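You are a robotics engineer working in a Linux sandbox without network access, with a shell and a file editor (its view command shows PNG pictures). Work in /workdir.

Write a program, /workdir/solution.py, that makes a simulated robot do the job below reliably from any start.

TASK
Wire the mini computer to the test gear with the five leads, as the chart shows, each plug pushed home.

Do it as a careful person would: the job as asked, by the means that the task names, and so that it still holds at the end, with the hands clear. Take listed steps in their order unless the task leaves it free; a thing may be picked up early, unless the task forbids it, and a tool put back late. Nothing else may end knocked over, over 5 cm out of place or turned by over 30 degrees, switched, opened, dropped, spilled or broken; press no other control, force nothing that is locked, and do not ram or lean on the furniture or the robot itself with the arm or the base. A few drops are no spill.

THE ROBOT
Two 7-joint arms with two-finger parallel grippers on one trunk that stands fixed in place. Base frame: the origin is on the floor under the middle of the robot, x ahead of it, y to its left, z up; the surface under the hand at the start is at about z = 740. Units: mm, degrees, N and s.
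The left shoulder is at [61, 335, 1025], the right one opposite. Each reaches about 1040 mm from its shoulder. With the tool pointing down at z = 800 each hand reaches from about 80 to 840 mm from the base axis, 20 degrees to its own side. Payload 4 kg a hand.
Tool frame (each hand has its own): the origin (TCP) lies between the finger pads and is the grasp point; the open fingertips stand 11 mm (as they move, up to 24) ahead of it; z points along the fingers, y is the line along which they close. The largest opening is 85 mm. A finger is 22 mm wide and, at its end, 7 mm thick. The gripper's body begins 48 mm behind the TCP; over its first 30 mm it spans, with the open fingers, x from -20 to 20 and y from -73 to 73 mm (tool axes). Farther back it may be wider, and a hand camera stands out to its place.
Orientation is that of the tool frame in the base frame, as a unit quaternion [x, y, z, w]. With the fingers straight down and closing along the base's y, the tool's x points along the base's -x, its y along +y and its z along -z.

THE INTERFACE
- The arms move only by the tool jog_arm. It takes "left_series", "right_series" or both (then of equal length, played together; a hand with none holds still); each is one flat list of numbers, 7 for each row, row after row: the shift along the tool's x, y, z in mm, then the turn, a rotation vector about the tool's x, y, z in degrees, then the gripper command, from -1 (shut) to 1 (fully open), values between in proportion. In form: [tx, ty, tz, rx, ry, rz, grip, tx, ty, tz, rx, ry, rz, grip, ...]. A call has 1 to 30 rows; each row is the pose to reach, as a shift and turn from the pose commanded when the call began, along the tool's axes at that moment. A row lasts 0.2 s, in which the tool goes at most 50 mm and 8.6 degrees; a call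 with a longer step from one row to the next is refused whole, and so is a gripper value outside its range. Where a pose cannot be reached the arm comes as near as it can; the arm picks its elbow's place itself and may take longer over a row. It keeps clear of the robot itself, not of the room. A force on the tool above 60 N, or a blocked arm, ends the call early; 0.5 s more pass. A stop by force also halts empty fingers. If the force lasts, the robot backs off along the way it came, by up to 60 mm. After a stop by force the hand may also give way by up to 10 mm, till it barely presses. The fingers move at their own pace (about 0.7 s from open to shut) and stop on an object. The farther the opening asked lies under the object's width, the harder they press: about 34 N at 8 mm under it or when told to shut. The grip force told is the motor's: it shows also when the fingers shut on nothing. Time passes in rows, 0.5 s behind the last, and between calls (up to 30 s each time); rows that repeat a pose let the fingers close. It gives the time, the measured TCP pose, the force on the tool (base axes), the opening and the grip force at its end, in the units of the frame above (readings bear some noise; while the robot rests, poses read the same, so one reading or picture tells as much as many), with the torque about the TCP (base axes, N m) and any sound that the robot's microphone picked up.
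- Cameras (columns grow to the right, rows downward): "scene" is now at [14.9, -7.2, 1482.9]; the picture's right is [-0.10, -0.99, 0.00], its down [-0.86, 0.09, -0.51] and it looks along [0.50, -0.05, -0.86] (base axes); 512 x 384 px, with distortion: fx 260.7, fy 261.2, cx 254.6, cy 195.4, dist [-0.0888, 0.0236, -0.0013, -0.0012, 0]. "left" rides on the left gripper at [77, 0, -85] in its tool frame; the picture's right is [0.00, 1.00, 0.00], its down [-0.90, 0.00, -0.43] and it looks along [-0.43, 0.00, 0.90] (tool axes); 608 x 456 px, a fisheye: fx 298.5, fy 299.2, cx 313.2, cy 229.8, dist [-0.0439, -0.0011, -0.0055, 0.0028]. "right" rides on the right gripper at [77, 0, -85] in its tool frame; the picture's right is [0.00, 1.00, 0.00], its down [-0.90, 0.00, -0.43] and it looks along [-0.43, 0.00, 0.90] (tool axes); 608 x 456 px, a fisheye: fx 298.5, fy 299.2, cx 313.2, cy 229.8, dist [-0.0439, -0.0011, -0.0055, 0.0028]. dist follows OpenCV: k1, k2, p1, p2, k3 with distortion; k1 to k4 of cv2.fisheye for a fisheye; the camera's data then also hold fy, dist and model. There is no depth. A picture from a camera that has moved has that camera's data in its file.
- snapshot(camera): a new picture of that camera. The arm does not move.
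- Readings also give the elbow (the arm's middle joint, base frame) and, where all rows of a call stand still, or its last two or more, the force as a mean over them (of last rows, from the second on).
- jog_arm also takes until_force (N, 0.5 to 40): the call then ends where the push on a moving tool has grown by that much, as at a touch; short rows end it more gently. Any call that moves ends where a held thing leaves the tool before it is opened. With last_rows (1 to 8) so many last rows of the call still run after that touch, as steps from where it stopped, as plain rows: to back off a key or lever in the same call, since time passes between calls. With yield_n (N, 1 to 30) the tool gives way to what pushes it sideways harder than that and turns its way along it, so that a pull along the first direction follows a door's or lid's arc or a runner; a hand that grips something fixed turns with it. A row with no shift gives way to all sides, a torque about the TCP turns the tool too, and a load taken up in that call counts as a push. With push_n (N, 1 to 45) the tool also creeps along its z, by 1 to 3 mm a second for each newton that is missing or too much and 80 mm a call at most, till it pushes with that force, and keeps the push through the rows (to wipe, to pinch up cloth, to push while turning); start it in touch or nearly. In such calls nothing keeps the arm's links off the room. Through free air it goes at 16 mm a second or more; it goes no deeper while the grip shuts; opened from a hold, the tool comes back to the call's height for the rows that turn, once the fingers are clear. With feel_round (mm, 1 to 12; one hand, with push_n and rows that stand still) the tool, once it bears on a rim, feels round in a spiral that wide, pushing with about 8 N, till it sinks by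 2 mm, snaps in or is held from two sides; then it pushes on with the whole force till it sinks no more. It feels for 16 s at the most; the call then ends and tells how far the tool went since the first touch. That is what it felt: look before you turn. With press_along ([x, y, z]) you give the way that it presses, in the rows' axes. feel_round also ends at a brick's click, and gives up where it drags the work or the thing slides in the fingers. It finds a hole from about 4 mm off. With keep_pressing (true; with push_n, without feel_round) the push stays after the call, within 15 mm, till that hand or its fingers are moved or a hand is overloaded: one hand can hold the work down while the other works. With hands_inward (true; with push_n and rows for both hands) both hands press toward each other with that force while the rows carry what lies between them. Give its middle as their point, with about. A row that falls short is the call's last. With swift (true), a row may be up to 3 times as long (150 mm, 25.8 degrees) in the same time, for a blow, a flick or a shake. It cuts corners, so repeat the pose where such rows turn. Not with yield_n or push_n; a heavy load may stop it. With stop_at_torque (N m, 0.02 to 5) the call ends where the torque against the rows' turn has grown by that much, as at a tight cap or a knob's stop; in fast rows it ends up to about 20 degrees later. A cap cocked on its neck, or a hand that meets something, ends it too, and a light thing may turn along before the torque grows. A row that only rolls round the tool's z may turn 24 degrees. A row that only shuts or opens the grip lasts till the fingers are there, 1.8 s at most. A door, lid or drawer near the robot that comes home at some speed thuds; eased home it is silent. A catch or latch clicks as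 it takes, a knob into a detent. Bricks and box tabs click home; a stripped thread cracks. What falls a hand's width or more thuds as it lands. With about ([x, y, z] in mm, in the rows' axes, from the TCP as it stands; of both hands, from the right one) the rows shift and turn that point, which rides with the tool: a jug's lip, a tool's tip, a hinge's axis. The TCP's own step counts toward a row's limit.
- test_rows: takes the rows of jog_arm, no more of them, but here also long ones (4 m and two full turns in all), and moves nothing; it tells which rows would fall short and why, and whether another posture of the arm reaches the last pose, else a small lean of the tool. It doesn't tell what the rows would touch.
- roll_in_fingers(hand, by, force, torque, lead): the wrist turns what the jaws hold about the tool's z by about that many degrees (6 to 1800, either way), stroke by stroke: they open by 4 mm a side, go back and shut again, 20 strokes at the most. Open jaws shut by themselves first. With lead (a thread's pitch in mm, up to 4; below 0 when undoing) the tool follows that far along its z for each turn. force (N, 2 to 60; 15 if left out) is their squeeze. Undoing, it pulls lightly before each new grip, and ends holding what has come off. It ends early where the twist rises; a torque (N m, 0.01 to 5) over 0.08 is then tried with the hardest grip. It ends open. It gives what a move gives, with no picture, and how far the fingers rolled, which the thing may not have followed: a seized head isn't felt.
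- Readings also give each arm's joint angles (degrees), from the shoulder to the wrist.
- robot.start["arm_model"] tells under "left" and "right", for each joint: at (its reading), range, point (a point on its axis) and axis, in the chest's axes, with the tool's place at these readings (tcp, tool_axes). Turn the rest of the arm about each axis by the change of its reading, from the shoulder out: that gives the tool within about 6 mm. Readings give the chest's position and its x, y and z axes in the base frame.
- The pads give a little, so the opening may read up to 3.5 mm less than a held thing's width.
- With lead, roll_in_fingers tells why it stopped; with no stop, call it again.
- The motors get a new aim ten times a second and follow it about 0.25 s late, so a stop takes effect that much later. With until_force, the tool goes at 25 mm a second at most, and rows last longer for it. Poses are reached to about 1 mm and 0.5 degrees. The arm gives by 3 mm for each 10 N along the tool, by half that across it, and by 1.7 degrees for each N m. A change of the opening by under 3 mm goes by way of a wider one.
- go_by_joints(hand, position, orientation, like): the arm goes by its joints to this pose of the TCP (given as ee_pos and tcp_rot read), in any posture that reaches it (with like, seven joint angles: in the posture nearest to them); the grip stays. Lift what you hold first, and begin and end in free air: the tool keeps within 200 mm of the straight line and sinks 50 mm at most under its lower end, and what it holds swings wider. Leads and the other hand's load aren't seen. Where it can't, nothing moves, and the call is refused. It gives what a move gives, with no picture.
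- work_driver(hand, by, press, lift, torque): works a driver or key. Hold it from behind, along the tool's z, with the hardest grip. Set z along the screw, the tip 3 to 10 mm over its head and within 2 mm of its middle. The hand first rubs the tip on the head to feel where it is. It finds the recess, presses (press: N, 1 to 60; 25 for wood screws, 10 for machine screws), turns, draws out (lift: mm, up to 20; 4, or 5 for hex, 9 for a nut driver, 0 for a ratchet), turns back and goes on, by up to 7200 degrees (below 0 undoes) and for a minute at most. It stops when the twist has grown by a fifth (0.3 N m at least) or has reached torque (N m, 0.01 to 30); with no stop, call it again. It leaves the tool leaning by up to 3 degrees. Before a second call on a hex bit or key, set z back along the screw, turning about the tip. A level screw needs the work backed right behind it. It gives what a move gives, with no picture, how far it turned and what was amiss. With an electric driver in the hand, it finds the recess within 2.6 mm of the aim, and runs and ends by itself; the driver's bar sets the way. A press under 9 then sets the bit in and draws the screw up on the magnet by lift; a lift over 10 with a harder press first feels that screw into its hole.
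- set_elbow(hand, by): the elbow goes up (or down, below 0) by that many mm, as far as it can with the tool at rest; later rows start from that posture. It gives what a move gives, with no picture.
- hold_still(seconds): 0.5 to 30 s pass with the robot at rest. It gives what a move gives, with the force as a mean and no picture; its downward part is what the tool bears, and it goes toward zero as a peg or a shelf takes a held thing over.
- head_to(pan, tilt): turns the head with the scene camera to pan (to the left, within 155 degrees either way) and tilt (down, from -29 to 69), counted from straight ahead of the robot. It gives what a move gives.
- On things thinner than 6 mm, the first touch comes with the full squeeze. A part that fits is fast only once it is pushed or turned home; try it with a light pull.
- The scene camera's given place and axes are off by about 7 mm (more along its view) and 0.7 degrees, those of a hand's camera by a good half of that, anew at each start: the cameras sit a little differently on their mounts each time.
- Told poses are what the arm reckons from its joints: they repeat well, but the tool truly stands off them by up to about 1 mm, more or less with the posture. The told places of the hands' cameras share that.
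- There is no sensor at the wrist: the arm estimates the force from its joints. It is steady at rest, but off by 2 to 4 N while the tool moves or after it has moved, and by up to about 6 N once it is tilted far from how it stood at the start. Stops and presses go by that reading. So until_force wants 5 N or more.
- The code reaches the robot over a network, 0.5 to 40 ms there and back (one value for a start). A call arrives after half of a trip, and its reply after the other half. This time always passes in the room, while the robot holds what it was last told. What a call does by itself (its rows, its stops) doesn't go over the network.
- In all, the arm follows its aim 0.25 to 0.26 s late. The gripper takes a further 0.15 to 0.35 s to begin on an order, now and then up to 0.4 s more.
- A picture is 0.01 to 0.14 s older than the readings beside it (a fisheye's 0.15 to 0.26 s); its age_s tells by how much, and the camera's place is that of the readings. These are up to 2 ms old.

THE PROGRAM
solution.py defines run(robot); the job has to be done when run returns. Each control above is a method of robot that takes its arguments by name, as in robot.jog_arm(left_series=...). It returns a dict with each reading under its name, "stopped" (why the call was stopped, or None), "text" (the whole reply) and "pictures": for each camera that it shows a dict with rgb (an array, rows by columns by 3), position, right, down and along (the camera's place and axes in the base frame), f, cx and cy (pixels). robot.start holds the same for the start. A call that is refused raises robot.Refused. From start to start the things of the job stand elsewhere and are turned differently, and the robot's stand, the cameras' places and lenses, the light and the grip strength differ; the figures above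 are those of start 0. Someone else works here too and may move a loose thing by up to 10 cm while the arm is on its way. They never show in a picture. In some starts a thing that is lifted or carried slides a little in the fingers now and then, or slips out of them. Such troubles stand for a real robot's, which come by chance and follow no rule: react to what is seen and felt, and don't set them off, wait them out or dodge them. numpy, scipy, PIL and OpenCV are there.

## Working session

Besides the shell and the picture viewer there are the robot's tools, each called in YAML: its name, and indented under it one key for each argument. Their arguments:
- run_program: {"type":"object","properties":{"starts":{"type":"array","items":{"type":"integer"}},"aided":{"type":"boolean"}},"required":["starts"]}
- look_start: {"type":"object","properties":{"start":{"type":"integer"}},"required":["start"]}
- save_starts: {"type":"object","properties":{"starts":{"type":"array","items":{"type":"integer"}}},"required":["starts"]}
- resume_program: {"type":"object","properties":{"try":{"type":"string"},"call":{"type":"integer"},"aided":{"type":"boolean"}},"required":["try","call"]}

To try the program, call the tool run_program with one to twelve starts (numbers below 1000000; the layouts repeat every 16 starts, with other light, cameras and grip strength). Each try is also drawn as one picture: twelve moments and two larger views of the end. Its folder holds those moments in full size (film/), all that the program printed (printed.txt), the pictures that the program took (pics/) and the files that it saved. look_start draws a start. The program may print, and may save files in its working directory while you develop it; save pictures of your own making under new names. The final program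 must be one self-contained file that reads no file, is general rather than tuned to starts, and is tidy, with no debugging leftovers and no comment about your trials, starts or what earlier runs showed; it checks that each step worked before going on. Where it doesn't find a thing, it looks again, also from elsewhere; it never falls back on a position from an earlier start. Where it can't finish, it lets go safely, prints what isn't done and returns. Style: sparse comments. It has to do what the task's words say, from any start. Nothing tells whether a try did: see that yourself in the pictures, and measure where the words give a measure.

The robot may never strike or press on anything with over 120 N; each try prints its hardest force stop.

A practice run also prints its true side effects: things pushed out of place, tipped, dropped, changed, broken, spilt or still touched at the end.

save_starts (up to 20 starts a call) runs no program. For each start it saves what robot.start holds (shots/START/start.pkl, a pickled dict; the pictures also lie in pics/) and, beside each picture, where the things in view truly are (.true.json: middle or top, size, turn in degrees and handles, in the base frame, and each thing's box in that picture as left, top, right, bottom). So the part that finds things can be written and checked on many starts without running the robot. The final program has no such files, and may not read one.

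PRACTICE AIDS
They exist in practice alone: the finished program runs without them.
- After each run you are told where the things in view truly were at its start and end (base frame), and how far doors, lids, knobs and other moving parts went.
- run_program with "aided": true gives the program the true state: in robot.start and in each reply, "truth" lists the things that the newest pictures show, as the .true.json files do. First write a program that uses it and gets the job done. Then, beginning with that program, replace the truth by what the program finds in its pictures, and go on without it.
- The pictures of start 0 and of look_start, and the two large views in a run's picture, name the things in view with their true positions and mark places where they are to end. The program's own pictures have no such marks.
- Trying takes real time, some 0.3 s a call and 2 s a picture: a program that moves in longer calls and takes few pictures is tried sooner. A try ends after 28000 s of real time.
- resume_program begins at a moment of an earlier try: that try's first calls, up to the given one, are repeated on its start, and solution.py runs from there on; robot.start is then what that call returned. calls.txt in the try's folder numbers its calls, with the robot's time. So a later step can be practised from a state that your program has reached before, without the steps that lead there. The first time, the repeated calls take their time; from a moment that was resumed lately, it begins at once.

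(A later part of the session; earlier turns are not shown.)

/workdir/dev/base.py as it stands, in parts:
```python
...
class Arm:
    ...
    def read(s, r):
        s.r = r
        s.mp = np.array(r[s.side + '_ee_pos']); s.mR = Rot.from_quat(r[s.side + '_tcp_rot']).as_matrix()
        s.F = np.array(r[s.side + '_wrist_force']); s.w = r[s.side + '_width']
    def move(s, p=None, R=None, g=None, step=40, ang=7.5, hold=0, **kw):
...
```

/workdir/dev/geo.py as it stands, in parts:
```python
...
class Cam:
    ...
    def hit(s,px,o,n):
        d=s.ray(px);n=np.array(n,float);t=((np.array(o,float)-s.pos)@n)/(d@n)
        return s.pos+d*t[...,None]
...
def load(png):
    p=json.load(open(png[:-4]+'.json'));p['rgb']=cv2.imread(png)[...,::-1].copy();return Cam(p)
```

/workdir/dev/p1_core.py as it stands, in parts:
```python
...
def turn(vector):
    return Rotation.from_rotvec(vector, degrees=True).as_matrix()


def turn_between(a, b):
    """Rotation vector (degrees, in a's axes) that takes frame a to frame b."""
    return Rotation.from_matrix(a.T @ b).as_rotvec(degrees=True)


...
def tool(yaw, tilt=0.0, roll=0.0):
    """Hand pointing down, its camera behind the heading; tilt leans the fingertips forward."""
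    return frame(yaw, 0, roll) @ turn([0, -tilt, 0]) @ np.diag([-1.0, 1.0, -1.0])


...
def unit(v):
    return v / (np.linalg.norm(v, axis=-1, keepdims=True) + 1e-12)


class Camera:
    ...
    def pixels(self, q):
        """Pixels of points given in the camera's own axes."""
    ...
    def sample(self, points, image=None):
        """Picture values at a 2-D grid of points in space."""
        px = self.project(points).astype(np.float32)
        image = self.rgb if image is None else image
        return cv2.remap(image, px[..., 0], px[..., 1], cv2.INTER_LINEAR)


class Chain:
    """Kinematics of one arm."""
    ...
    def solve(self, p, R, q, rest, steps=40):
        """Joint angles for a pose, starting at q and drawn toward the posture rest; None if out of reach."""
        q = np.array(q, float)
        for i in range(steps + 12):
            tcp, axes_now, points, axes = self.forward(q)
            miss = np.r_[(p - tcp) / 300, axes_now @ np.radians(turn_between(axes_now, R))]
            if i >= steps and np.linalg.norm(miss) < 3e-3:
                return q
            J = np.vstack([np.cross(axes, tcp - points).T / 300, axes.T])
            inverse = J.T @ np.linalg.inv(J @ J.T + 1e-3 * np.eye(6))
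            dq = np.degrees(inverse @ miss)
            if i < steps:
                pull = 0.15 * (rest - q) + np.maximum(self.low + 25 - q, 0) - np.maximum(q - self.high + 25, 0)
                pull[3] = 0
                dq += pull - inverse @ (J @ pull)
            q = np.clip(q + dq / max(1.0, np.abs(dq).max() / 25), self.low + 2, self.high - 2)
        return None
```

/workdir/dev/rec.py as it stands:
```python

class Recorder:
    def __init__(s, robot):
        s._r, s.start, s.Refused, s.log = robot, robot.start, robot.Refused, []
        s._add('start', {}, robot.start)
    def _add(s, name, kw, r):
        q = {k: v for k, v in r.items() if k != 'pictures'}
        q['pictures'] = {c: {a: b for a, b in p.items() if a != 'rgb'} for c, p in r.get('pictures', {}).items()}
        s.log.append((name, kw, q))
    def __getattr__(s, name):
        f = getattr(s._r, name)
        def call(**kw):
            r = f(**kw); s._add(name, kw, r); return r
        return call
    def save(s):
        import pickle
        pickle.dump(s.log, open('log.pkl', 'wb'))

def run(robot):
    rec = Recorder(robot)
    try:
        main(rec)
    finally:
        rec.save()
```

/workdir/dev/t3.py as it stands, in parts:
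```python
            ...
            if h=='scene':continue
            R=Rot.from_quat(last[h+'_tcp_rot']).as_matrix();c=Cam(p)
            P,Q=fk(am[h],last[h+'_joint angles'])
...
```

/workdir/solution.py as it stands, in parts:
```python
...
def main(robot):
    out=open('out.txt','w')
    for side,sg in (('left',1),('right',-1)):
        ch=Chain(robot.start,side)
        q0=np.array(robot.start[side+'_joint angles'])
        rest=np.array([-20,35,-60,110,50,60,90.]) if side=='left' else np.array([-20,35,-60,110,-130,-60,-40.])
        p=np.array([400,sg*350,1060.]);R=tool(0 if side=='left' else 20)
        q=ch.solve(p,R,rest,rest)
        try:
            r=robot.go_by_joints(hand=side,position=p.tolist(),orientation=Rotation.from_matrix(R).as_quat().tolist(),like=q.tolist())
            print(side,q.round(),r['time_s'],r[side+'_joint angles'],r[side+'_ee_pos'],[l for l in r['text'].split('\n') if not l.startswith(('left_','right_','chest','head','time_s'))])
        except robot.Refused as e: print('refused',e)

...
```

run_program:
  starts: [1,4,14]

```text
start 1: the program ran to its end; ended at 27 s after 2 calls; force stops 0; side effects: none; picture: runs/006_start1/film.png
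truly, at the start (base frame, mm): black power lead middle [371.0, 395.0, 744.0]; black power plug middle [348.0, 524.0, 745.0], turned -17.0 degrees; black power plug middle [390.0, 511.0, 745.0], turned -17.0 degrees; purple video lead middle [302.0, 177.0, 742.0]; purple video plug middle [318.0, 305.0, 745.0], turned -17.0 degrees; purple video plug middle [360.0, 292.0, 745.0], turned -17.0 degrees; yellow network lead middle [433.0, 104.0, 742.0]; yellow network plug middle [473.0, 228.0, 746.0], turned -28.0 degrees; yellow network plug middle [512.0, 207.0, 746.0], turned -28.0 degrees; blue data lead middle [283.0, -54.0, 742.0]; blue data plug middle [305.0, 72.0, 744.0], turned -20.0 degrees; blue data plug middle [347.0, 57.0, 744.0], turned -20.0 degrees; green sound lead middle [445.0, -250.0, 742.0]; green sound plug middle [447.0, -119.0, 745.0], turned -11.0 degrees; green sound plug middle [490.0, -127.0, 745.0], turned -11.0 degrees; wiring chart middle [740.0, 45.0, 873.0], turned -90.0 degrees
truly, at the end (base frame, mm): black power lead middle [371.0, 395.0, 744.0]; black power plug middle [348.0, 524.0, 745.0], turned -17.0 degrees; black power plug middle [390.0, 511.0, 745.0], turned -17.0 degrees; purple video lead middle [302.0, 177.0, 742.0]; purple video plug middle [318.0, 305.0, 745.0], turned -17.0 degrees; purple video plug middle [360.0, 292.0, 745.0], turned -17.0 degrees; yellow network lead middle [433.0, 104.0, 742.0]; yellow network plug middle [473.0, 228.0, 746.0], turned -28.0 degrees; yellow network plug middle [512.0, 207.0, 746.0], turned -28.0 degrees; blue data lead middle [283.0, -54.0, 742.0]; blue data plug middle [305.0, 72.0, 744.0], turned -20.0 degrees; blue data plug middle [347.0, 57.0, 744.0], turned -20.0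 degrees; green sound lead middle [445.0, -250.0, 742.0]; green sound plug middle [447.0, -119.0, 745.0], turned -11.0 degrees; green sound plug middle [490.0, -127.0, 745.0], turned -11.0 degrees; brown mailer left inner wall middle [495.0, -488.0, 741.0], turned to 0.0 degrees (shut 90.0, open 0.0)
truly, parts that move: brown mailer left inner wall turns from 90 (shut) to 0 (open) degrees: 0 at the start, 0 to 0 on the way, 0 at the end
left [ -61.   40. -103.   97.   39.   93.  136.] 15.3 [-61.5, 40.0, -103.3, 97.5, 38.8, 92.5, 136.7] [399.6, 349.6, 1060.0] []
right [ -64.   34.  -97.   97. -147.  -88.  -16.] 26.7 [-64.2, 32.7, -96.2, 97.5, -147.5, -86.8, -14.8] [400.0, -350.1, 1059.5] []

start 4: the program ran to its end; ended at 14 s after 2 calls; force stops 0; side effects: none; picture: runs/006_start4/film.png
truly, at the start (base frame, mm): black power lead middle [443.0, 109.0, 744.0]; black power plug middle [423.0, 220.0, 745.0], turned 24.0 degrees; black power plug middle [463.0, 238.0, 745.0], turned 24.0 degrees; purple video lead middle [330.0, -13.0, 742.0]; purple video plug middle [249.0, 86.0, 745.0], turned 29.0 degrees; purple video plug middle [288.0, 108.0, 745.0], turned 29.0 degrees; yellow network lead middle [459.0, -123.0, 751.0]; yellow network plug middle [403.0, -20.0, 746.0], turned 36.0 degrees; yellow network plug middle [439.0, 7.0, 746.0], turned 38.0 degrees; blue data lead middle [366.0, -284.0, 742.0]; blue data plug middle [278.0, -191.0, 744.0], turned 34.0 degrees; blue data plug middle [314.0, -167.0, 744.0], turned 34.0 degrees; green sound lead middle [452.0, -221.0, 746.0]; green sound plug middle [431.0, -110.0, 745.0], turned 27.0 degrees; green sound plug middle [449.0, -88.0, 747.0], turned 25.0 degrees;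 wiring chart middle [690.0, -105.0, 873.0], turned -90.0 degrees
truly, at the end (base frame, mm): black power lead middle [443.0, 109.0, 744.0]; black power plug middle [423.0, 220.0, 745.0], turned 24.0 degrees; black power plug middle [463.0, 238.0, 745.0], turned 24.0 degrees; purple video lead middle [330.0, -13.0, 742.0]; purple video plug middle [249.0, 86.0, 745.0], turned 29.0 degrees; purple video plug middle [288.0, 108.0, 745.0], turned 29.0 degrees; yellow network lead middle [459.0, -123.0, 751.0]; yellow network plug middle [403.0, -20.0, 746.0], turned 36.0 degrees; yellow network plug middle [439.0, 7.0, 746.0], turned 38.0 degrees; blue data lead middle [366.0, -284.0, 742.0]; blue data plug middle [278.0, -191.0, 744.0], turned 34.0 degrees; blue data plug middle [314.0, -167.0, 744.0], turned 34.0 degrees; green sound lead middle [452.0, -221.0, 746.0]; green sound plug middle [431.0, -110.0, 745.0], turned 27.0 degrees; green sound plug middle [449.0, -88.0, 747.0], turned 25.0 degrees; brown mailer left inner wall middle [445.0, -638.0, 741.0], turned to 0.0 degrees (shut 90.0, open 0.0)
truly, parts that move: brown mailer left inner wall turns from 90 (shut) to 0 (open) degrees: 0 at the start, 0 to 0 on the way, 0 at the end
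left [ -61.   40. -103.   97.   39.   93.  136.] 4.4 [-61.5, 40.4, -103.5, 97.5, 39.0, 92.7, 136.4] [399.8, 350.2, 1060.0] []
right [ -64.   34.  -97.   97. -147.  -88.  -16.] 14.3 [-64.1, 32.6, -96.3, 97.5, -147.5, -87.0, -15.3] [399.7, -349.8, 1060.4] []

start 14: the program ran to its end; ended at 21 s after 2 calls; force stops 0; side effects: none; picture: runs/006_start14/film.png
truly, at the start (base frame, mm): black power lead middle [452.0, 283.0, 742.0]; black power plug middle [439.0, 411.0, 745.0], turned -25.0 degrees; black power plug middle [479.0, 392.0, 745.0], turned -25.0 degrees; purple video lead middle [385.0, 177.0, 742.0]; purple video plug middle [359.0, 302.0, 745.0], turned 2.0 degrees; purple video plug middle [403.0, 304.0, 745.0], turned 2.0 degrees; yellow network lead middle [535.0, 55.0, 742.0]; yellow network plug middle [482.0, 174.0, 746.0], turned 14.0 degrees; yellow network plug middle [524.0, 185.0, 746.0], turned 14.0 degrees; blue data lead middle [370.0, -144.0, 742.0]; blue data plug middle [368.0, -16.0, 744.0], turned -9.0 degrees; blue data plug middle [411.0, -22.0, 744.0], turned -9.0 degrees; green sound lead middle [516.0, -182.0, 742.0]; green sound plug middle [509.0, -52.0, 745.0], turned -7.0 degrees; green sound plug middle [553.0, -57.0, 745.0], turned -7.0 degrees
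truly, at the end (base frame, mm): black power lead middle [452.0, 283.0, 742.0]; black power plug middle [439.0, 411.0, 745.0], turned -25.0 degrees; black power plug middle [479.0, 392.0, 745.0], turned -25.0 degrees; purple video lead middle [385.0, 177.0, 742.0]; purple video plug middle [359.0, 302.0, 745.0], turned 2.0 degrees; purple video plug middle [403.0, 304.0, 745.0], turned 2.0 degrees; yellow network lead middle [535.0, 55.0, 742.0]; yellow network plug middle [482.0, 174.0, 746.0], turned 14.0 degrees; yellow network plug middle [524.0, 185.0, 746.0], turned 14.0 degrees; blue data lead middle [370.0, -144.0, 742.0]; blue data plug middle [368.0, -16.0, 744.0], turned -9.0 degrees; blue data plug middle [411.0, -22.0, 744.0], turned -9.0 degrees; green sound lead middle [516.0, -182.0, 742.0]; green sound plug middle [509.0, -52.0, 745.0], turned -7.0 degrees; green sound plug middle [553.0, -57.0, 745.0], turned -7.0 degrees; brown mailer left inner wall middle [545.0, -488.0, 741.0], turned to 0.0 degrees (shut 90.0, open 0.0)
truly, parts that move: brown mailer left inner wall turns from 90 (shut) to 0 (open) degrees: 0 at the start, 0 to 0 on the way, 0 at the end
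left [ -61.   40. -103.   97.   39.   93.  136.] 8.9 [-61.5, 40.4, -103.6, 97.5, 39.0, 92.8, 136.4] [399.7, 350.1, 1060.1] []
right [ -64.   34.  -97.   97. -147.  -88.  -16.] 20.7 [-64.0, 32.4, -95.5, 97.3, -147.9, -86.9, -14.7] [400.5, -350.2, 1059.9] []
```

```bash
cd /workdir && cat > dev/fit_fingers.py <<'E'
import sys,glob,pickle,json;sys.path.insert(0,'dev')
from p1_core import *
np.set_printoptions(precision=2,suppress=True,linewidth=200)
def loadpic(png):
    p=json.load(open(png[:-4]+'.json'));p['rgb']=cv2.imread(png)[...,::-1].copy();return p
a=np.array([-0.43,0,0.9028]);r=np.array([0,1.,0]);R0=np.array([r,np.cross(a,r),a]).T;P0=np.array([77,0,-85.])
cam=Camera(loadpic('runs/005_start3/pics/000_left.png'))
from geo import Cam
c0=Cam(loadpic('runs/005_start3/pics/000_left.png'));c0.pos=P0+[0,-1.7,0];c0.R=R0@turn([0,0,0.6])
# pixel ends (dark on the right of travel -> fixed below), plane axis, plane value, sigma
SEG=[((199,283.6),(211,284.4),2,11,.3),((215.7,290),(220.3,313),1,-42.5,.1),((219.3,329),(203.3,379),1,-42.5,.1),
((175,305),(159,340),0,6,5),((123,357.8),(137,356.6),0,10,5),((91,364),(74,410),0,13,5),((195,393),(225,435),0,10,5),((156.5,410),(173,446),0,19,5),
((265,419),(289,420),2,-48,5),((298,421.7),(318,426.3),2,-48,5)]
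# inside points, to orient normals
INS=[(205,290),(210,305),(205,350),(172,325),(130,365),(95,390),(195,420),(180,425),(277,428),(305,432)]
ends=[]
for (p,q,ax,v,sg),i in zip(SEG,INS):
    n=np.eye(3)[ax];e=c0.hit(np.array([p,q],float),n*v,n)
    d=np.array(q)-p;nn=np.array([d[1],-d[0]])
    if nn@(np.array(i)-p)>0: e=e[::-1]
    ends.append(e)
ends=np.array(ends);print(ends.reshape(-1,6))
def pts(ends,n=8):
    E=np.concatenate([ends,ends[:,::-1]*[1,-1,1]]);t=np.linspace(0,1,n)[None,:,None]
    return (E[:,:1]*(1-t)+E[:,1:]*t).reshape(-1,3),np.repeat(unit(E[:,1]-E[:,0]),n,0)
def proj(P,x): return cam.pixels((P-P0-x[:3])@(R0@turn(x[3:6])))
def normals(P,D,x):
    t=unit(proj(P+D*.1,x)-proj(P,x));return np.stack([t[:,1],-t[:,0]],-1)
def measure(g,px,N,reach):
    s=np.arange(-reach-1,reach+1.01,.25)
    T=np.stack([-N[:,1],N[:,0]],-1)
    prof=0
    for w in (-1,0,1):
        m=(px[:,None]+N[:,None]*s[None,:,None]+w*T[:,None]).astype(np.float32)
        prof=prof+cv2.remap(g,m[...,0],m[...,1],cv2.INTER_CUBIC)/3
    d=ndimage.gaussian_filter1d(prof,3,axis=1,order=1,mode='nearest')*4
    k=np.argmax(d[:,4:-4],1)+4;i=np.arange(len(k))
    A,B,C=d[i,k-1],d[i,k],d[i,k+1]
    o=s[k]+.25*np.clip((A-C)/(2*(A-2*B+C)-1e-9),-1,1)
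    return o,B
def fit(gs,ends):
    P,D=pts(ends);N=normals(P,D,np.zeros(6))
    G=np.max(gs,0);G=cv2.GaussianBlur(np.log(G+20),(0,0),2);gx,gy=cv2.Sobel(G,-1,1,0),cv2.Sobel(G,-1,0,1)
    T=np.stack(np.meshgrid(*[np.arange(-8,8.1,1)]*3),-1).reshape(-1,3)
    m=cam.pixels((P[None]-P0-T[:,None])@R0).astype(np.float32)
    sc=(cv2.remap(gx,m[...,0],m[...,1],cv2.INTER_LINEAR)*N[:,0]+cv2.remap(gy,m[...,0],m[...,1],cv2.INTER_LINEAR)*N[:,1]).sum(1)
    x=np.r_[T[np.argmax(sc)],0,0,0,0]
    for reach in (5,3,2):
        px=proj(P,x);N=normals(P,D,x);I=[];Q=[]
        for g in gs:
            o,B=measure(g,px,N,reach);ok=B>10
            I.append(np.where(ok)[0]);Q.append((px+N*o[:,None])[ok])
        I=np.concatenate(I);Q=np.concatenate(Q)
        f=lambda x:np.r_[(((proj(P,x)[I]-Q)*N[I]).sum(1)+x[6]),x[3:6]*.2]
        s=least_squares(f,x,loss='cauchy',f_scale=.25);x=s.x
    return x,I,Q,N,np.median(np.abs(s.fun))
if __name__=='__main__':
    sets=[]
    for s in range(16):
        for h in ('left','right'):
            fs=[f for d in sorted(glob.glob(f'runs/00[57]_start{s}')) for f in sorted(glob.glob(f'{d}/pics/*_{h}.png'))] or [f'shots/{s}/pics/000_{h}.png']
            sets.append((s,h,[cv2.imread(f).astype(np.float32).mean(2) for f in fs]))
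    e0=ends.copy()
    for it in range(3):
        F=[fit(gs,ends) for s,h,gs in sets]
        # collapse to one median point per model point
        obs=[]
        for x,I,Q,N,_ in F:
            U=np.unique(I);obs.append((U,np.array([np.median(Q[I==u],0) for u in U]),N[U]))
        nX=len(F)
        def res(z):
            E=z[:ends.size].reshape(ends.shape);X=z[ends.size:].reshape(nX,7);P,D=pts(E);o=[]
            for x,(U,Q,N) in zip(X,obs): o.append((((proj(P,x)[U]-Q)*N).sum(1)+x[6])/.2)
            o=np.concatenate(o);o=np.sign(o)*np.sqrt(2*np.log1p(o*o/2))
            pr=[(X[:,:3]/2.5).ravel(),(X[:,3:6]/.3).ravel(),X[:,6]/.15]
            for e,e00,(p,q,ax,v,sg) in zip(E,e0,SEG):
                pr.append((e[:,ax]-v)/sg);pr.append((e-e00)@unit(e00[1]-e00[0])/.3)
            pr.append((E[2,:,0]+11)/.1);pr.append((E[1,:,2]-E[1,::-1,2])/.1)
            return np.concatenate([o]+pr)
        s=least_squares(res,np.r_[ends.ravel(),np.array([f[0] for f in F]).ravel()],max_nfev=12)
        ends=s.x[:ends.size].reshape(ends.shape);X=s.x[ends.size:].reshape(nX,7)
        print('mean',X.mean(0),'sd',X.std(0),'res',np.mean([f[4] for f in F]))
    print(ends.reshape(-1,6))
    for (s,h,gs),x,f in zip(sets,X,F): print(s,h,len(gs),x,round(f[4],2),len(f[1])//len(gs))
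    pickle.dump((ends,{(s,h):x for (s,h,_),x in zip(sets,X)}),open('dev/fingers.pkl','wb'))
E
time python3 dev/fit_fingers.py
```

```text
[[  6.84 -49.94  11.     6.69 -44.42  11.  ]
 [  4.48 -42.5   10.17  -7.33 -42.5    9.05]
 [-11.73 -42.5    3.36 -11.66 -42.5  -24.59]
 [  6.   -55.33 -22.89   6.   -56.25  -3.09]
 [ 10.   -62.5  -37.13  10.   -57.4  -35.28]
 [ 13.   -68.15 -64.25  13.   -70.96 -45.39]
 [ 10.   -33.71 -44.65  10.   -23.06 -56.4 ]
 [ 19.   -31.   -65.69  19.   -37.69 -57.24]
 [  5.39 -14.69 -48.     5.48  -8.42 -48.  ]
 [  4.53  -6.15 -48.     1.51  -0.97 -48.  ]]
mean [-0.36  0.25  0.45 -0.    0.14  0.02 -0.  ] sd [3.03 2.64 4.59 0.24 0.22 0.3  0.08] res 0.31009442454194186
mean [-0.21  0.22  0.76  0.01  0.17  0.03  0.  ] sd [3.07 2.64 4.12 0.27 0.28 0.34 0.08] res 0.17847871069994561
mean [-0.17  0.18  0.3   0.    0.18  0.    0.  ] sd [3.08 2.66 4.13 0.24 0.26 0.3  0.1 ] res 0.11304799583071215
[[  9.52 -49.86  10.91   9.35 -44.35  11.04]
 [  4.28 -42.44  12.26  -7.64 -42.51  12.26]
 [-10.98 -42.52   3.35 -11.01 -42.54 -24.6 ]
 [  6.58 -56.05 -22.94   6.61 -55.99  -3.08]
 [  6.71 -64.76 -30.91   7.05 -59.58 -29.26]
 [ 11.43 -70.77 -64.64  11.66 -72.99 -45.7 ]
 [ 16.33 -32.65 -43.7   16.52 -22.35 -55.77]
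 [ 16.42 -30.09 -64.99  16.39 -37.09 -56.79]
 [  9.36 -14.77 -46.58   9.71  -8.51 -46.77]
 [  9.93  -2.81 -48.27   8.26   2.72 -48.58]]
0 left 9 [-1.25  0.15  2.89  0.22  0.38 -0.37  0.06] 0.12 106
0 right 9 [-0.87 -1.4   0.47  0.18  0.22 -0.08  0.03] 0.1 127
1 left 9 [-0.09 -4.55  0.14 -0.1   0.57  0.37  0.06] 0.11 93
1 right 9 [-0.67  1.78 -5.22  0.33  0.09 -0.28  0.01] 0.1 130
2 left 9 [-5.14  0.06  8.93  0.1   1.01 -0.13 -0.24] 0.28 61
2 right 9 [-0.34  3.96  4.66  0.18  0.19  0.   -0.05] 0.11 120
3 left 9 [ 0.74 -2.85  2.96  0.04  0.19  0.16 -0.09] 0.14 114
3 right 9 [-2.8  -1.5   0.52  0.2   0.29  0.15  0.01] 0.11 130
4 left 1 [ 1.79 -2.5   7.82  0.51 -0.04 -0.04  0.3 ] 0.18 90
4 right 1 [-1.55 -3.03  7.95 -0.46  0.03 -0.14 -0.04] 0.12 142
5 left 1 [ 1.81  0.58 -2.54  0.17  0.08  0.52  0.06] 0.08 147
5 right 1 [ 7.3  -0.06 -3.9   0.06 -0.15 -0.13  0.11] 0.1 153
6 left 1 [-2.91 -0.26 -0.06 -0.11  0.3  -0.3  -0.04] 0.11 148
6 right 1 [-3.42  3.46  3.73  0.11 -0.21 -0.05  0.01] 0.09 139
7 left 1 [-2.47  0.66  5.37 -0.16 -0.02  0.13 -0.19] 0.15 150
7 right 1 [ 1.35 -0.32 -0.5  -0.19  0.45  0.13 -0.02] 0.09 148
8 left 1 [ 5.08  0.22 -3.76  0.29  0.17 -0.19  0.  ] 0.08 151
8 right 1 [-1.44  6.33 -5.18  0.13 -0.06  0.32 -0.06] 0.1 139
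9 left 1 [ 5.51  0.6  -2.89 -0.43 -0.13  0.36  0.07] 0.09 153
9 right 1 [-5.67 -3.29  3.88  0.34 -0.18  0.03  0.04] 0.09 147
10 left 1 [ 0.61  4.25  2.03  0.34  0.21 -0.22  0.09] 0.1 151
10 right 1 [-2.54 -2.93 -0.72 -0.02  0.11 -0.33  0.05] 0.09 149
11 left 1 [ 0.66 -2.46 -7.23 -0.15  0.09  0.25  0.08] 0.14 152
11 right 1 [ 4.49  0.91 -1.11 -0.11  0.12  0.46 -0.1 ] 0.11 139
12 left 1 [-1.05 -2.26 -4.97  0.12  0.45 -0.69 -0.21] 0.15 154
12 right 1 [ 1.54  1.35 -1.73 -0.47  0.06 -0.11 -0.01] 0.09 149
13 left 1 [ 3.11  4.64 -5.63 -0.06 -0.06 -0.11 -0.02] 0.09 152
13 right 1 [-3.55  1.41  1.37 -0.12 -0.03  0.63  0.04] 0.1 152
14 left 1 [ 3.2   3.75 -2.02 -0.11  0.31 -0.47 -0.08] 0.1 149
14 right 1 [-4.43 -2.18  2.79 -0.3   0.43  0.27  0.06] 0.09 136
15 left 1 [-1.22 -1.85  3.67 -0.22  0.36  0.23  0.05] 0.12 152
15 right 1 [-1.33  3.09 -2.09 -0.27  0.59 -0.23  0.02] 0.08 142
real	0m46.782s
user	0m54.045s
sys	0m1.908s
```

```bash
cd /workdir && cat > dev/t5.py <<'E'
import sys,glob,pickle;sys.path.insert(0,'dev')
from geo import *
np.set_printoptions(precision=2,suppress=True,linewidth=200)
for s in range(4):
  log=pickle.load(open(f'runs/005_start{s}/log.pkl','rb'))
  for side in ('left','right'):
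    A=[];B=[]
    for n,kw,r in log:
        if 'left_ee_pos' in r: last=r
        for h,p in r['pictures'].items():
            if h!=side:continue
            R=Rot.from_quat(last[h+'_tcp_rot']).as_matrix();c=Cam(p)
            A.append(np.hstack([R,np.eye(3)[:,:2]]));B.append(c.pos-last[h+'_ee_pos'])
    A=np.vstack(A);B=np.concatenate(B);x=np.linalg.lstsq(A,B,rcond=None)[0];print(s,side,x,(A@x-B).reshape(-1,3).std(0))
E
python3 dev/t5.py
cat > dev/p2_arm.py <<'E'


class Arm:
    """One arm: readings, moves in the base frame, and pictures with the camera's mount corrected."""

    def __init__(self, robot, side):
        self.robot, self.side = robot, side
        self.sign = 1 if side == 'left' else -1
        self.chain = Chain(robot.start, side)
        # The right wrist is kept flipped, so that both hands can turn far to the left.
        self.rest = np.array([-20, 35, -60, 110, 50, 60, 90.0] if side == 'left' else [-20, 35, -60, 110, -130, -60, -40.0])
        self.mount = MOUNT
        self.read(robot.start)
        self.opening = float(np.clip(self.width, 0, 85))

    def read(self, reply):
        self.reply = reply
        self.p = np.array(reply[self.side + '_ee_pos'])
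        self.R = Rotation.from_quat(reply[self.side + '_tcp_rot']).as_matrix()
        self.q = np.array(reply[self.side + '_joint angles'])
        self.force = np.array(reply[self.side + '_wrist_force'])
        self.width = reply[self.side + '_width']

    def jog(self, steps, opening=None, **options):
        """Play steps (shift in base axes, turn in tool axes), all counted from the present pose."""
        self.opening = self.opening if opening is None else opening
        grip = float(np.clip(self.opening / 42.5 - 1, -1, 1))
        rows = [float(v) for shift, rot in steps for v in (*(self.R.T @ shift), *rot, grip)]
        self.read(self.robot.jog_arm(**{self.side + '_series': rows}, **options))
        return not self.reply['stopped'] and 'out of reach' not in self.reply['text']

    def between(self, poses, step, angle):
        out, (p, R) = [], (self.p, self.R)
        for p1, R1 in poses:
            rot = turn_between(R, R1)
            n = max(1, int(np.ceil(max(np.linalg.norm(p1 - p) / step, np.linalg.norm(rot) / angle))))
            out += [(p + (p1 - p) * k / n, R @ turn(rot * k / n)) for k in range(1, n + 1)]
            p, R = out[-1]
        return out

    def move(self, *poses, opening=None, step=40.0, angle=7.5, settle=0, **options):
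        """Go through poses (position, axes) in straight lines. False if stopped or short."""
        todo = self.between([(np.array(p, float), R) for p, R in poses], step, angle)
        todo += todo[-1:] * settle
        while todo:
            n = 0
            while n < min(len(todo), 30) and np.linalg.norm(turn_between(self.R, todo[n][1])) < 150:
                n += 1
            if not self.jog([(p - self.p, turn_between(self.R, R)) for p, R in todo[:n]], opening, **options):
                return False
            todo = todo[n:]
        return True

    def shift(self, by, rot=(0, 0, 0), opening=None, step=20.0, settle=0, **options):
        by, rot = np.array(by, float), np.array(rot, float)
        n = int(np.clip(np.ceil(max(np.linalg.norm(by) / step, np.linalg.norm(rot) / 6)), 1, 30 - settle))
        return self.jog([(by * min(k, n) / n, rot * min(k, n) / n) for k in range(1, n + settle + 1)], opening, **options)

    def set_opening(self, opening):
        return self.shift([0, 0, 0], opening=opening)

    def repose(self, p, R, q=None):
        """Go by the joints, into the usual posture or the one given."""
        q = self.chain.solve(np.array(p, float), R, self.rest, self.rest) if q is None else q
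        if q is None:
            return False
        try:
            self.read(self.robot.go_by_joints(hand=self.side, position=[float(v) for v in p], like=q.tolist(),
                                              orientation=Rotation.from_matrix(R).as_quat().tolist()))
        except self.robot.Refused:
            return False
        return not self.reply['stopped']

    def look(self):
        camera = Camera(self.robot.snapshot(camera=self.side)['pictures'][self.side])
        camera.hand = self.p, self.R
        camera.told = camera.pos, camera.R
        return self.correct(camera)

    def correct(self, camera):
        p, R = camera.hand
        camera.pos, camera.R = p + R @ self.mount[0], R @ self.mount[1]
        return camera
E
cat >> dev/p1_core.py <<'E'


MOUNT = np.array([77.0, 0.0, -85.0]), np.array([[0, -0.9028, -0.43], [1, 0, 0], [0, -0.43, 0.9028]])
E
cat > dev/m_survey.py <<'E'

def main(robot):
    L, Rr = Arm(robot, 'left'), Arm(robot, 'right')
    for A in (L,Rr):
        A.move((A.p*[0,1,0]+[380,0,1130],A.R))
    for A in (L,Rr):
        A.repose([380,A.sign*400,1130],tool(0 if A is L else 20)) or print('refused')
    c = Camera(robot.snapshot(camera='scene')['pictures']['scene'])
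    a,b=np.meshgrid(650-2*np.arange(600),850-2*np.arange(300))
    im = c.sample(np.stack([b,a,0*a+790],-1)).astype(np.float32)
    m = ((im[..., 2] > 1.35 * im[..., 0]) & (im[..., 2] > 1.15 * im[..., 1])).astype(np.uint8)
    m = cv2.morphologyEx(cv2.morphologyEx(m, cv2.MORPH_CLOSE, np.ones((3, 3))), cv2.MORPH_OPEN, np.ones((15, 15)))
    n, lab, st, cen = cv2.connectedComponentsWithStats(m)
    k = 1 + np.argmax(st[1:, 4])
    x0, y0 = 850 - 2 * cen[k][1] - 30, 650 - 2 * cen[k][0] + 170
    for A, ys in ((L, (330, 190, 60, -60)), (Rr, (-370, -270, -170, 0))):
        def v(p,R):
            A.move((p,R),settle=2) or print('short',A.side,p,A.q); A.look()
        v([x0 - 80, y0 + ys[0], 980], tool(0, 0))
        for y in ys: v([x0 - 60, y0 + y, 840], tool(0, 15))
        v([x0 - 100, y0 + ys[3], 920], tool(0, 0))
        v([x0 - 130, y0 + ys[2], 860], tool(60, 0))
        v([x0 - 130, y0 + ys[2], 860], tool(-40, 0))
        A.move(([x0 - 130, y0 + ys[2], 1000], tool(0, 0)),([380,A.sign*450,1100],tool(0)))
E
cat dev/p1_core.py dev/p2_arm.py dev/m_survey.py dev/rec.py > solution.py
```

```text
0 left [ 76.99   0.7  -83.21  -0.53  -1.25] [0.15 0.1  0.21]
0 right [ 76.79   0.09 -85.44   0.82  -0.24] [0.14 0.16 0.11]
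1 left [ 76.93   0.18 -83.09   0.47  -0.08] [0.21 0.12 0.15]
1 right [ 76.61   0.22 -85.44  -0.47   0.42] [0.15 0.17 0.22]
2 left [ 76.98   0.   -83.33  -0.71  -0.32] [0.26 0.21 0.14]
2 right [ 76.73   0.13 -85.38   0.47  -0.69] [0.15 0.15 0.12]
3 left [ 76.86  -0.   -83.15   0.2    0.73] [0.15 0.16 0.14]
3 right [ 76.62   0.22 -85.37  -0.83   0.02] [0.31 0.18 0.24]
```

run_program:
  starts: [4,5,6,8,10,11,13,15]

```text
start 4: the program ran to its end; ended at 48 s after 39 calls; force stops 0; side effects: none; picture: runs/007_start4/film.png
truly, at the start (base frame, mm): black power lead middle [443.0, 109.0, 744.0]; black power plug middle [423.0, 220.0, 745.0], turned 24.0 degrees; black power plug middle [463.0, 238.0, 745.0], turned 24.0 degrees; purple video lead middle [330.0, -13.0, 742.0]; purple video plug middle [249.0, 86.0, 745.0], turned 29.0 degrees; purple video plug middle [288.0, 108.0, 745.0], turned 29.0 degrees; yellow network lead middle [459.0, -123.0, 751.0]; yellow network plug middle [403.0, -20.0, 746.0], turned 36.0 degrees; yellow network plug middle [439.0, 7.0, 746.0], turned 38.0 degrees; blue data lead middle [366.0, -284.0, 742.0]; blue data plug middle [278.0, -191.0, 744.0], turned 34.0 degrees; blue data plug middle [314.0, -167.0, 744.0], turned 34.0 degrees; green sound lead middle [452.0, -221.0, 746.0]; green sound plug middle [431.0, -110.0, 745.0], turned 27.0 degrees; green sound plug middle [449.0, -88.0, 747.0], turned 25.0 degrees; wiring chart middle [690.0, -105.0, 873.0], turned -90.0 degrees
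truly, at the end (base frame, mm): black power lead middle [443.0, 109.0, 744.0]; black power plug middle [423.0, 220.0, 745.0], turned 24.0 degrees; black power plug middle [463.0, 238.0, 745.0], turned 24.0 degrees; purple video lead middle [330.0, -13.0, 742.0]; purple video plug middle [249.0, 86.0, 745.0], turned 29.0 degrees; purple video plug middle [288.0, 108.0, 745.0], turned 29.0 degrees; yellow network lead middle [459.0, -123.0, 751.0]; yellow network plug middle [403.0, -20.0, 746.0], turned 36.0 degrees; yellow network plug middle [439.0, 7.0, 746.0], turned 38.0 degrees; blue data lead middle [366.0, -284.0, 742.0]; blue data plug middle [278.0, -191.0, 744.0], turned 34.0 degrees; blue data plug middle [314.0, -167.0, 744.0], turned 34.0 degrees; green sound lead middle [452.0, -221.0, 746.0]; green sound plug middle [431.0, -110.0, 745.0], turned 27.0 degrees; green sound plug middle [449.0, -88.0, 747.0], turned 25.0 degrees; brown mailer left inner wall middle [445.0, -638.0, 741.0], turned to 0.0 degrees (shut 90.0, open 0.0)
truly, parts that move: brown mailer left inner wall turns from 90 (shut) to 0 (open) degrees: 0 at the start, 0 to 0 on the way, 0 at the end
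refused

start 5: the program ran to its end; ended at 66 s after 39 calls; force stops 0; side effects: none; picture: runs/007_start5/film.png
truly, at the start (base frame, mm): black power lead middle [423.0, 168.0, 742.0]; black power plug middle [353.0, 276.0, 745.0], turned 23.0 degrees; black power plug middle [393.0, 293.0, 745.0], turned 23.0 degrees; purple video lead middle [273.0, 144.0, 742.0]; purple video plug middle [238.0, 268.0, 745.0], turned 6.0 degrees; purple video plug middle [282.0, 272.0, 745.0], turned 6.0 degrees; yellow network lead middle [326.0, -110.0, 743.0]; yellow network plug middle [340.0, 18.0, 746.0], turned -17.0 degrees; yellow network plug middle [382.0, 9.0, 746.0], turned -18.0 degrees; blue data lead middle [295.0, -174.0, 743.0]; blue data plug middle [240.0, -56.0, 744.0], turned 15.0 degrees; blue data plug middle [273.0, -52.0, 745.0], turned 22.0 degrees; green sound lead middle [389.0, -265.0, 744.0]; green sound plug middle [425.0, -140.0, 745.0], turned 165.0 degrees; green sound plug middle [463.0, -165.0, 745.0], turned 139.0 degrees; wiring chart middle [690.0, -73.0, 873.0], turned -90.0 degrees
truly, at the end (base frame, mm): black power lead middle [423.0, 168.0, 742.0]; black power plug middle [353.0, 276.0, 745.0], turned 23.0 degrees; black power plug middle [393.0, 293.0, 745.0], turned 23.0 degrees; purple video lead middle [273.0, 144.0, 742.0]; purple video plug middle [238.0, 268.0, 745.0], turned 6.0 degrees; purple video plug middle [282.0, 272.0, 745.0], turned 6.0 degrees; yellow network lead middle [326.0, -110.0, 743.0]; yellow network plug middle [340.0, 18.0, 746.0], turned -17.0 degrees; yellow network plug middle [382.0, 9.0, 746.0], turned -18.0 degrees; blue data lead middle [295.0, -174.0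, 743.0]; blue data plug middle [240.0, -56.0, 744.0], turned 15.0 degrees; blue data plug middle [273.0, -52.0, 745.0], turned 22.0 degrees; green sound lead middle [389.0, -265.0, 744.0]; green sound plug middle [425.0, -140.0, 745.0], turned 165.0 degrees; green sound plug middle [463.0, -165.0, 745.0], turned 139.0 degrees; brown mailer left inner wall middle [445.0, -588.0, 741.0], turned to 0.0 degrees (shut 90.0, open 0.0)
truly, parts that move: brown mailer left inner wall turns from 90 (shut) to 0 (open) degrees: 0 at the start, 0 to 0 on the way, 0 at the end

start 6: the program ran to its end; ended at 63 s after 39 calls; force stops 0; side effects: none; picture: runs/007_start6/film.png
truly, at the start (base frame, mm): black power lead middle [466.0, 203.0, 742.0]; black power plug middle [456.0, 331.0, 745.0], turned -5.0 degrees; black power plug middle [500.0, 327.0, 745.0], turned -5.0 degrees; purple video lead middle [352.0, 198.0, 742.0]; purple video plug middle [325.0, 324.0, 745.0], turned 2.0 degrees; purple video plug middle [369.0, 325.0, 745.0], turned 2.0 degrees; yellow network lead middle [464.0, -57.0, 759.0]; yellow network plug middle [445.0, 35.0, 746.0], turned 29.0 degrees; yellow network plug middle [483.0, 56.0, 746.0], turned 29.0 degrees; blue data lead middle [379.0, -197.0, 743.0]; blue data plug middle [375.0, -68.0, 744.0], turned -8.0 degrees; blue data plug middle [419.0, -76.0, 745.0], turned -7.0 degrees; green sound lead middle [496.0, -349.0, 742.0]; green sound plug middle [478.0, -220.0, 745.0], turned -2.0 degrees; green sound plug middle [522.0, -221.0, 745.0], turned -2.0 degrees; wiring chart middle [739.0, 53.0, 873.0], turned -91.0 degrees
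truly, at the end (base frame, mm): black power lead middle [466.0, 203.0, 742.0]; black power plug middle [456.0, 331.0, 745.0], turned -5.0 degrees; black power plug middle [500.0, 327.0, 745.0], turned -5.0 degrees; purple video lead middle [352.0, 198.0, 742.0]; purple video plug middle [325.0, 324.0, 745.0], turned 2.0 degrees; purple video plug middle [369.0, 325.0, 745.0], turned 2.0 degrees; yellow network lead middle [464.0, -57.0, 759.0]; yellow network plug middle [445.0, 35.0, 746.0], turned 29.0 degrees; yellow network plug middle [483.0, 56.0, 746.0], turned 29.0 degrees; blue data lead middle [379.0, -197.0, 743.0]; blue data plug middle [375.0, -68.0, 744.0], turned -8.0 degrees; blue data plug middle [419.0, -76.0, 745.0], turned -7.0 degrees; green sound lead middle [496.0, -349.0, 742.0]; green sound plug middle [478.0, -220.0, 745.0], turned -2.0 degrees; green sound plug middle [522.0, -221.0, 745.0], turned -2.0 degrees; brown mailer left inner wall middle [495.0, -588.0, 741.0], turned to 0.0 degrees (shut 90.0, open 0.0)
truly, parts that move: brown mailer left inner wall turns from 90 (shut) to 0 (open) degrees: 0 at the start, 0 to 0 on the way, 0 at the end

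start 8: the program ran to its end; ended at 65 s after 39 calls; force stops 0; side effects: none; picture: runs/007_start8/film.png
truly, at the start (base frame, mm): black power lead middle [475.0, 241.0, 742.0]; black power plug middle [457.0, 368.0, 745.0], turned -2.0 degrees; black power plug middle [501.0, 367.0, 745.0], turned -2.0 degrees; purple video lead middle [325.0, -32.0, 742.0]; purple video plug middle [355.0, 92.0, 745.0], turned -22.0 degrees; purple video plug middle [396.0, 75.0, 745.0], turned -22.0 degrees; yellow network lead middle [424.0, -130.0, 743.0]; yellow network plug middle [454.0, -52.0, 747.0], turned 14.0 degrees; yellow network plug middle [496.0, -41.0, 746.0], turned 14.0 degrees; blue data lead middle [304.0, -240.0, 742.0]; blue data plug middle [328.0, -114.0, 744.0], turned -21.0 degrees; blue data plug middle [370.0, -130.0, 744.0], turned -21.0 degrees; green sound lead middle [477.0, -335.0, 742.0]; green sound plug middle [397.0, -236.0, 745.0], turned 36.0 degrees; green sound plug middle [433.0, -210.0, 745.0], turned 36.0 degrees; wiring chart middle [735.0, -122.0, 873.0], turned -90.0 degrees
truly, at the end (base frame, mm): black power lead middle [475.0, 241.0, 742.0]; black power plug middle [457.0, 368.0, 745.0], turned -2.0 degrees; black power plug middle [501.0, 367.0, 745.0], turned -2.0 degrees; purple video lead middle [325.0, -32.0, 742.0]; purple video plug middle [355.0, 92.0, 745.0], turned -22.0 degrees; purple video plug middle [396.0, 75.0, 745.0], turned -22.0 degrees; yellow network lead middle [424.0, -130.0, 743.0]; yellow network plug middle [454.0, -52.0, 747.0], turned 14.0 degrees; yellow network plug middle [496.0, -41.0, 746.0], turned 14.0 degrees; blue data lead middle [304.0, -240.0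, 742.0]; blue data plug middle [328.0, -114.0, 744.0], turned -21.0 degrees; blue data plug middle [370.0, -130.0, 744.0], turned -21.0 degrees; green sound lead middle [477.0, -335.0, 742.0]; green sound plug middle [397.0, -236.0, 745.0], turned 36.0 degrees; green sound plug middle [433.0, -210.0, 745.0], turned 36.0 degrees; brown mailer left inner wall middle [495.0, -638.0, 741.0], turned to 0.0 degrees (shut 90.0, open 0.0)
truly, parts that move: brown mailer left inner wall turns from 90 (shut) to 0 (open) degrees: 0 at the start, 0 to 0 on the way, 0 at the end

start 10: the program ran to its end; ended at 59 s after 39 calls; force stops 0; side effects: none; picture: runs/007_start10/film.png
truly, at the start (base frame, mm): black power lead middle [375.0, 255.0, 742.0]; black power plug middle [432.0, 370.0, 745.0], turned -36.0 degrees; black power plug middle [467.0, 345.0, 745.0], turned -36.0 degrees; purple video lead middle [331.0, 31.0, 742.0]; purple video plug middle [255.0, 133.0, 745.0], turned 27.0 degrees; purple video plug middle [294.0, 153.0, 745.0], turned 27.0 degrees; yellow network lead middle [441.0, -27.0, 750.0]; yellow network plug middle [430.0, 86.0, 746.0], turned 11.0 degrees; yellow network plug middle [473.0, 95.0, 746.0], turned 11.0 degrees; blue data lead middle [263.0, -252.0, 742.0]; blue data plug middle [296.0, -128.0, 744.0], turned -25.0 degrees; blue data plug middle [336.0, -146.0, 744.0], turned -25.0 degrees; green sound lead middle [449.0, -229.0, 742.0]; green sound plug middle [424.0, -100.0, 745.0], turned 1.0 degrees; green sound plug middle [468.0, -99.0, 745.0], turned 2.0 degrees; wiring chart middle [690.0, -55.0, 873.0], turned -90.0 degrees
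truly, at the end (base frame, mm): black power lead middle [375.0, 255.0, 742.0]; black power plug middle [432.0, 370.0, 745.0], turned -36.0 degrees; black power plug middle [467.0, 345.0, 745.0], turned -36.0 degrees; purple video lead middle [331.0, 31.0, 742.0]; purple video plug middle [255.0, 133.0, 745.0], turned 27.0 degrees; purple video plug middle [294.0, 153.0, 745.0], turned 27.0 degrees; yellow network lead middle [441.0, -27.0, 750.0]; yellow network plug middle [430.0, 86.0, 746.0], turned 11.0 degrees; yellow network plug middle [473.0, 95.0, 746.0], turned 11.0 degrees; blue data lead middle [263.0, -252.0, 742.0]; blue data plug middle [296.0, -128.0, 744.0], turned -25.0 degrees; blue data plug middle [336.0, -146.0, 744.0], turned -25.0 degrees; green sound lead middle [449.0, -229.0, 742.0]; green sound plug middle [424.0, -100.0, 745.0], turned 1.0 degrees; green sound plug middle [468.0, -99.0, 745.0], turned 2.0 degrees; brown mailer left inner wall middle [445.0, -588.0, 741.0], turned to 0.0 degrees (shut 90.0, open 0.0)
truly, parts that move: brown mailer left inner wall turns from 90 (shut) to 0 (open) degrees: 0 at the start, 0 to 0 on the way, 0 at the end

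start 11: the program ran to its end; ended at 66 s after 39 calls; force stops 0; side effects: none; picture: runs/007_start11/film.png
truly, at the start (base frame, mm): black power lead middle [558.0, 228.0, 742.0]; black power plug middle [524.0, 346.0, 745.0], turned 18.0 degrees; black power plug middle [566.0, 359.0, 745.0], turned 18.0 degrees; purple video lead middle [310.0, 126.0, 741.0]; purple video plug middle [348.0, 248.0, 745.0], turned -27.0 degrees; purple video plug middle [387.0, 228.0, 745.0], turned -27.0 degrees; yellow network lead middle [517.0, -124.0, 742.0]; yellow network plug middle [433.0, -25.0, 746.0], turned 31.0 degrees; yellow network plug middle [470.0, -3.0, 746.0], turned 31.0 degrees; blue data lead middle [339.0, -250.0, 742.0]; blue data plug middle [375.0, -127.0, 744.0], turned -26.0 degrees; blue data plug middle [414.0, -146.0, 744.0], turned -26.0 degrees; green sound lead middle [516.0, -358.0, 742.0]; green sound plug middle [438.0, -256.0, 745.0], turned 32.0 degrees; green sound plug middle [475.0, -232.0, 745.0], turned 32.0 degrees; wiring chart middle [788.0, -129.0, 873.0], turned -90.0 degrees
truly, at the end (base frame, mm): black power lead middle [558.0, 228.0, 742.0]; black power plug middle [524.0, 346.0, 745.0], turned 18.0 degrees; black power plug middle [566.0, 359.0, 745.0], turned 18.0 degrees; purple video lead middle [310.0, 126.0, 741.0]; purple video plug middle [348.0, 248.0, 745.0], turned -27.0 degrees; purple video plug middle [387.0, 228.0, 745.0], turned -27.0 degrees; yellow network lead middle [517.0, -124.0, 742.0]; yellow network plug middle [433.0, -25.0, 746.0], turned 31.0 degrees; yellow network plug middle [470.0, -3.0, 746.0], turned 31.0 degrees; blue data lead middle [339.0,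 -250.0, 742.0]; blue data plug middle [375.0, -127.0, 744.0], turned -26.0 degrees; blue data plug middle [414.0, -146.0, 744.0], turned -26.0 degrees; green sound lead middle [516.0, -358.0, 742.0]; green sound plug middle [438.0, -256.0, 745.0], turned 32.0 degrees; green sound plug middle [475.0, -232.0, 745.0], turned 32.0 degrees; brown mailer left inner wall middle [545.0, -638.0, 741.0], turned to 0.0 degrees (shut 90.0, open 0.0)
truly, parts that move: brown mailer left inner wall turns from 90 (shut) to 0 (open) degrees: 0 at the start, 0 to 0 on the way, 0 at the end

start 13: the program ran to its end; ended at 63 s after 39 calls; force stops 0; side effects: none; picture: runs/007_start13/film.png
truly, at the start (base frame, mm): black power lead middle [315.0, 229.0, 742.0]; black power plug middle [295.0, 357.0, 745.0], turned -31.0 degrees; black power plug middle [333.0, 334.0, 745.0], turned -31.0 degrees; purple video lead middle [242.0, 92.0, 742.0]; purple video plug middle [252.0, 220.0, 745.0], turned -14.0 degrees; purple video plug middle [295.0, 209.0, 745.0], turned -14.0 degrees; yellow network lead middle [404.0, -40.0, 742.0]; yellow network plug middle [408.0, 87.0, 746.0], turned -5.0 degrees; yellow network plug middle [452.0, 83.0, 746.0], turned -5.0 degrees; blue data lead middle [284.0, -236.0, 742.0]; blue data plug middle [251.0, -112.0, 744.0], turned 5.0 degrees; blue data plug middle [295.0, -108.0, 744.0], turned 5.0 degrees; green sound lead middle [411.0, -219.0, 742.0]; green sound plug middle [433.0, -90.0, 745.0], turned -19.0 degrees; green sound plug middle [475.0, -105.0, 745.0], turned -19.0 degrees; wiring chart middle [690.0, -55.0, 873.0], turned -90.0 degrees
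truly, at the end (base frame, mm): black power lead middle [315.0, 229.0, 742.0]; black power plug middle [295.0, 357.0, 745.0], turned -31.0 degrees; black power plug middle [333.0, 334.0, 745.0], turned -31.0 degrees; purple video lead middle [242.0, 92.0, 742.0]; purple video plug middle [252.0, 220.0, 745.0], turned -14.0 degrees; purple video plug middle [295.0, 209.0, 745.0], turned -14.0 degrees; yellow network lead middle [404.0, -40.0, 742.0]; yellow network plug middle [408.0, 87.0, 746.0], turned -5.0 degrees; yellow network plug middle [452.0, 83.0, 746.0], turned -5.0 degrees; blue data lead middle [284.0, -236.0, 742.0]; blue data plug middle [251.0, -112.0, 744.0], turned 5.0 degrees; blue data plug middle [295.0, -108.0, 744.0], turned 5.0 degrees; green sound lead middle [411.0, -219.0, 742.0]; green sound plug middle [433.0, -90.0, 745.0], turned -19.0 degrees; green sound plug middle [475.0, -105.0, 745.0], turned -19.0 degrees; brown mailer left inner wall middle [445.0, -588.0, 741.0], turned to 0.0 degrees (shut 90.0, open 0.0)
truly, parts that move: brown mailer left inner wall turns from 90 (shut) to 0 (open) degrees: 0 at the start, 0 to 0 on the way, 0 at the end

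start 15: the program ran to its end; ended at 48 s after 39 calls; force stops 0; side effects: none; picture: runs/007_start15/film.png
truly, at the start (base frame, mm): black power lead middle [385.0, 151.0, 749.0]; black power plug middle [324.0, 236.0, 745.0], turned -15.0 degrees; black power plug middle [367.0, 222.0, 745.0], turned -17.0 degrees; purple video lead middle [273.0, 28.0, 754.0]; purple video plug middle [236.0, 146.0, 745.0], turned 2.0 degrees; purple video plug middle [280.0, 148.0, 745.0], turned 2.0 degrees; yellow network lead middle [334.0, -47.0, 742.0]; yellow network plug middle [335.0, 85.0, 746.0], turned -17.0 degrees; yellow network plug middle [377.0, 72.0, 747.0], turned -17.0 degrees; blue data lead middle [250.0, -194.0, 742.0]; blue data plug middle [252.0, -66.0, 744.0], turned -11.0 degrees; blue data plug middle [295.0, -74.0, 744.0], turned -11.0 degrees; green sound lead middle [408.0, -254.0, 742.0]; green sound plug middle [425.0, -124.0, 745.0], turned -17.0 degrees; green sound plug middle [467.0, -137.0, 745.0], turned -17.0 degrees; wiring chart middle [690.0, -105.0, 873.0], turned -90.0 degrees
truly, at the end (base frame, mm): black power lead middle [385.0, 151.0, 749.0]; black power plug middle [324.0, 236.0, 745.0], turned -15.0 degrees; black power plug middle [367.0, 222.0, 745.0], turned -17.0 degrees; purple video lead middle [273.0, 28.0, 754.0]; purple video plug middle [236.0, 146.0, 745.0], turned 2.0 degrees; purple video plug middle [280.0, 148.0, 745.0], turned 2.0 degrees; yellow network lead middle [334.0, -47.0, 742.0]; yellow network plug middle [335.0, 85.0, 746.0], turned -17.0 degrees; yellow network plug middle [377.0, 72.0, 747.0], turned -17.0 degrees; blue data lead middle [250.0, -194.0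, 742.0]; blue data plug middle [252.0, -66.0, 744.0], turned -11.0 degrees; blue data plug middle [295.0, -74.0, 744.0], turned -11.0 degrees; green sound lead middle [408.0, -254.0, 742.0]; green sound plug middle [425.0, -124.0, 745.0], turned -17.0 degrees; green sound plug middle [467.0, -137.0, 745.0], turned -17.0 degrees; brown mailer left inner wall middle [445.0, -638.0, 741.0], turned to 0.0 degrees (shut 90.0, open 0.0)
truly, parts that move: brown mailer left inner wall turns from 90 (shut) to 0 (open) degrees: 0 at the start, 0 to 0 on the way, 0 at the end
refused
```

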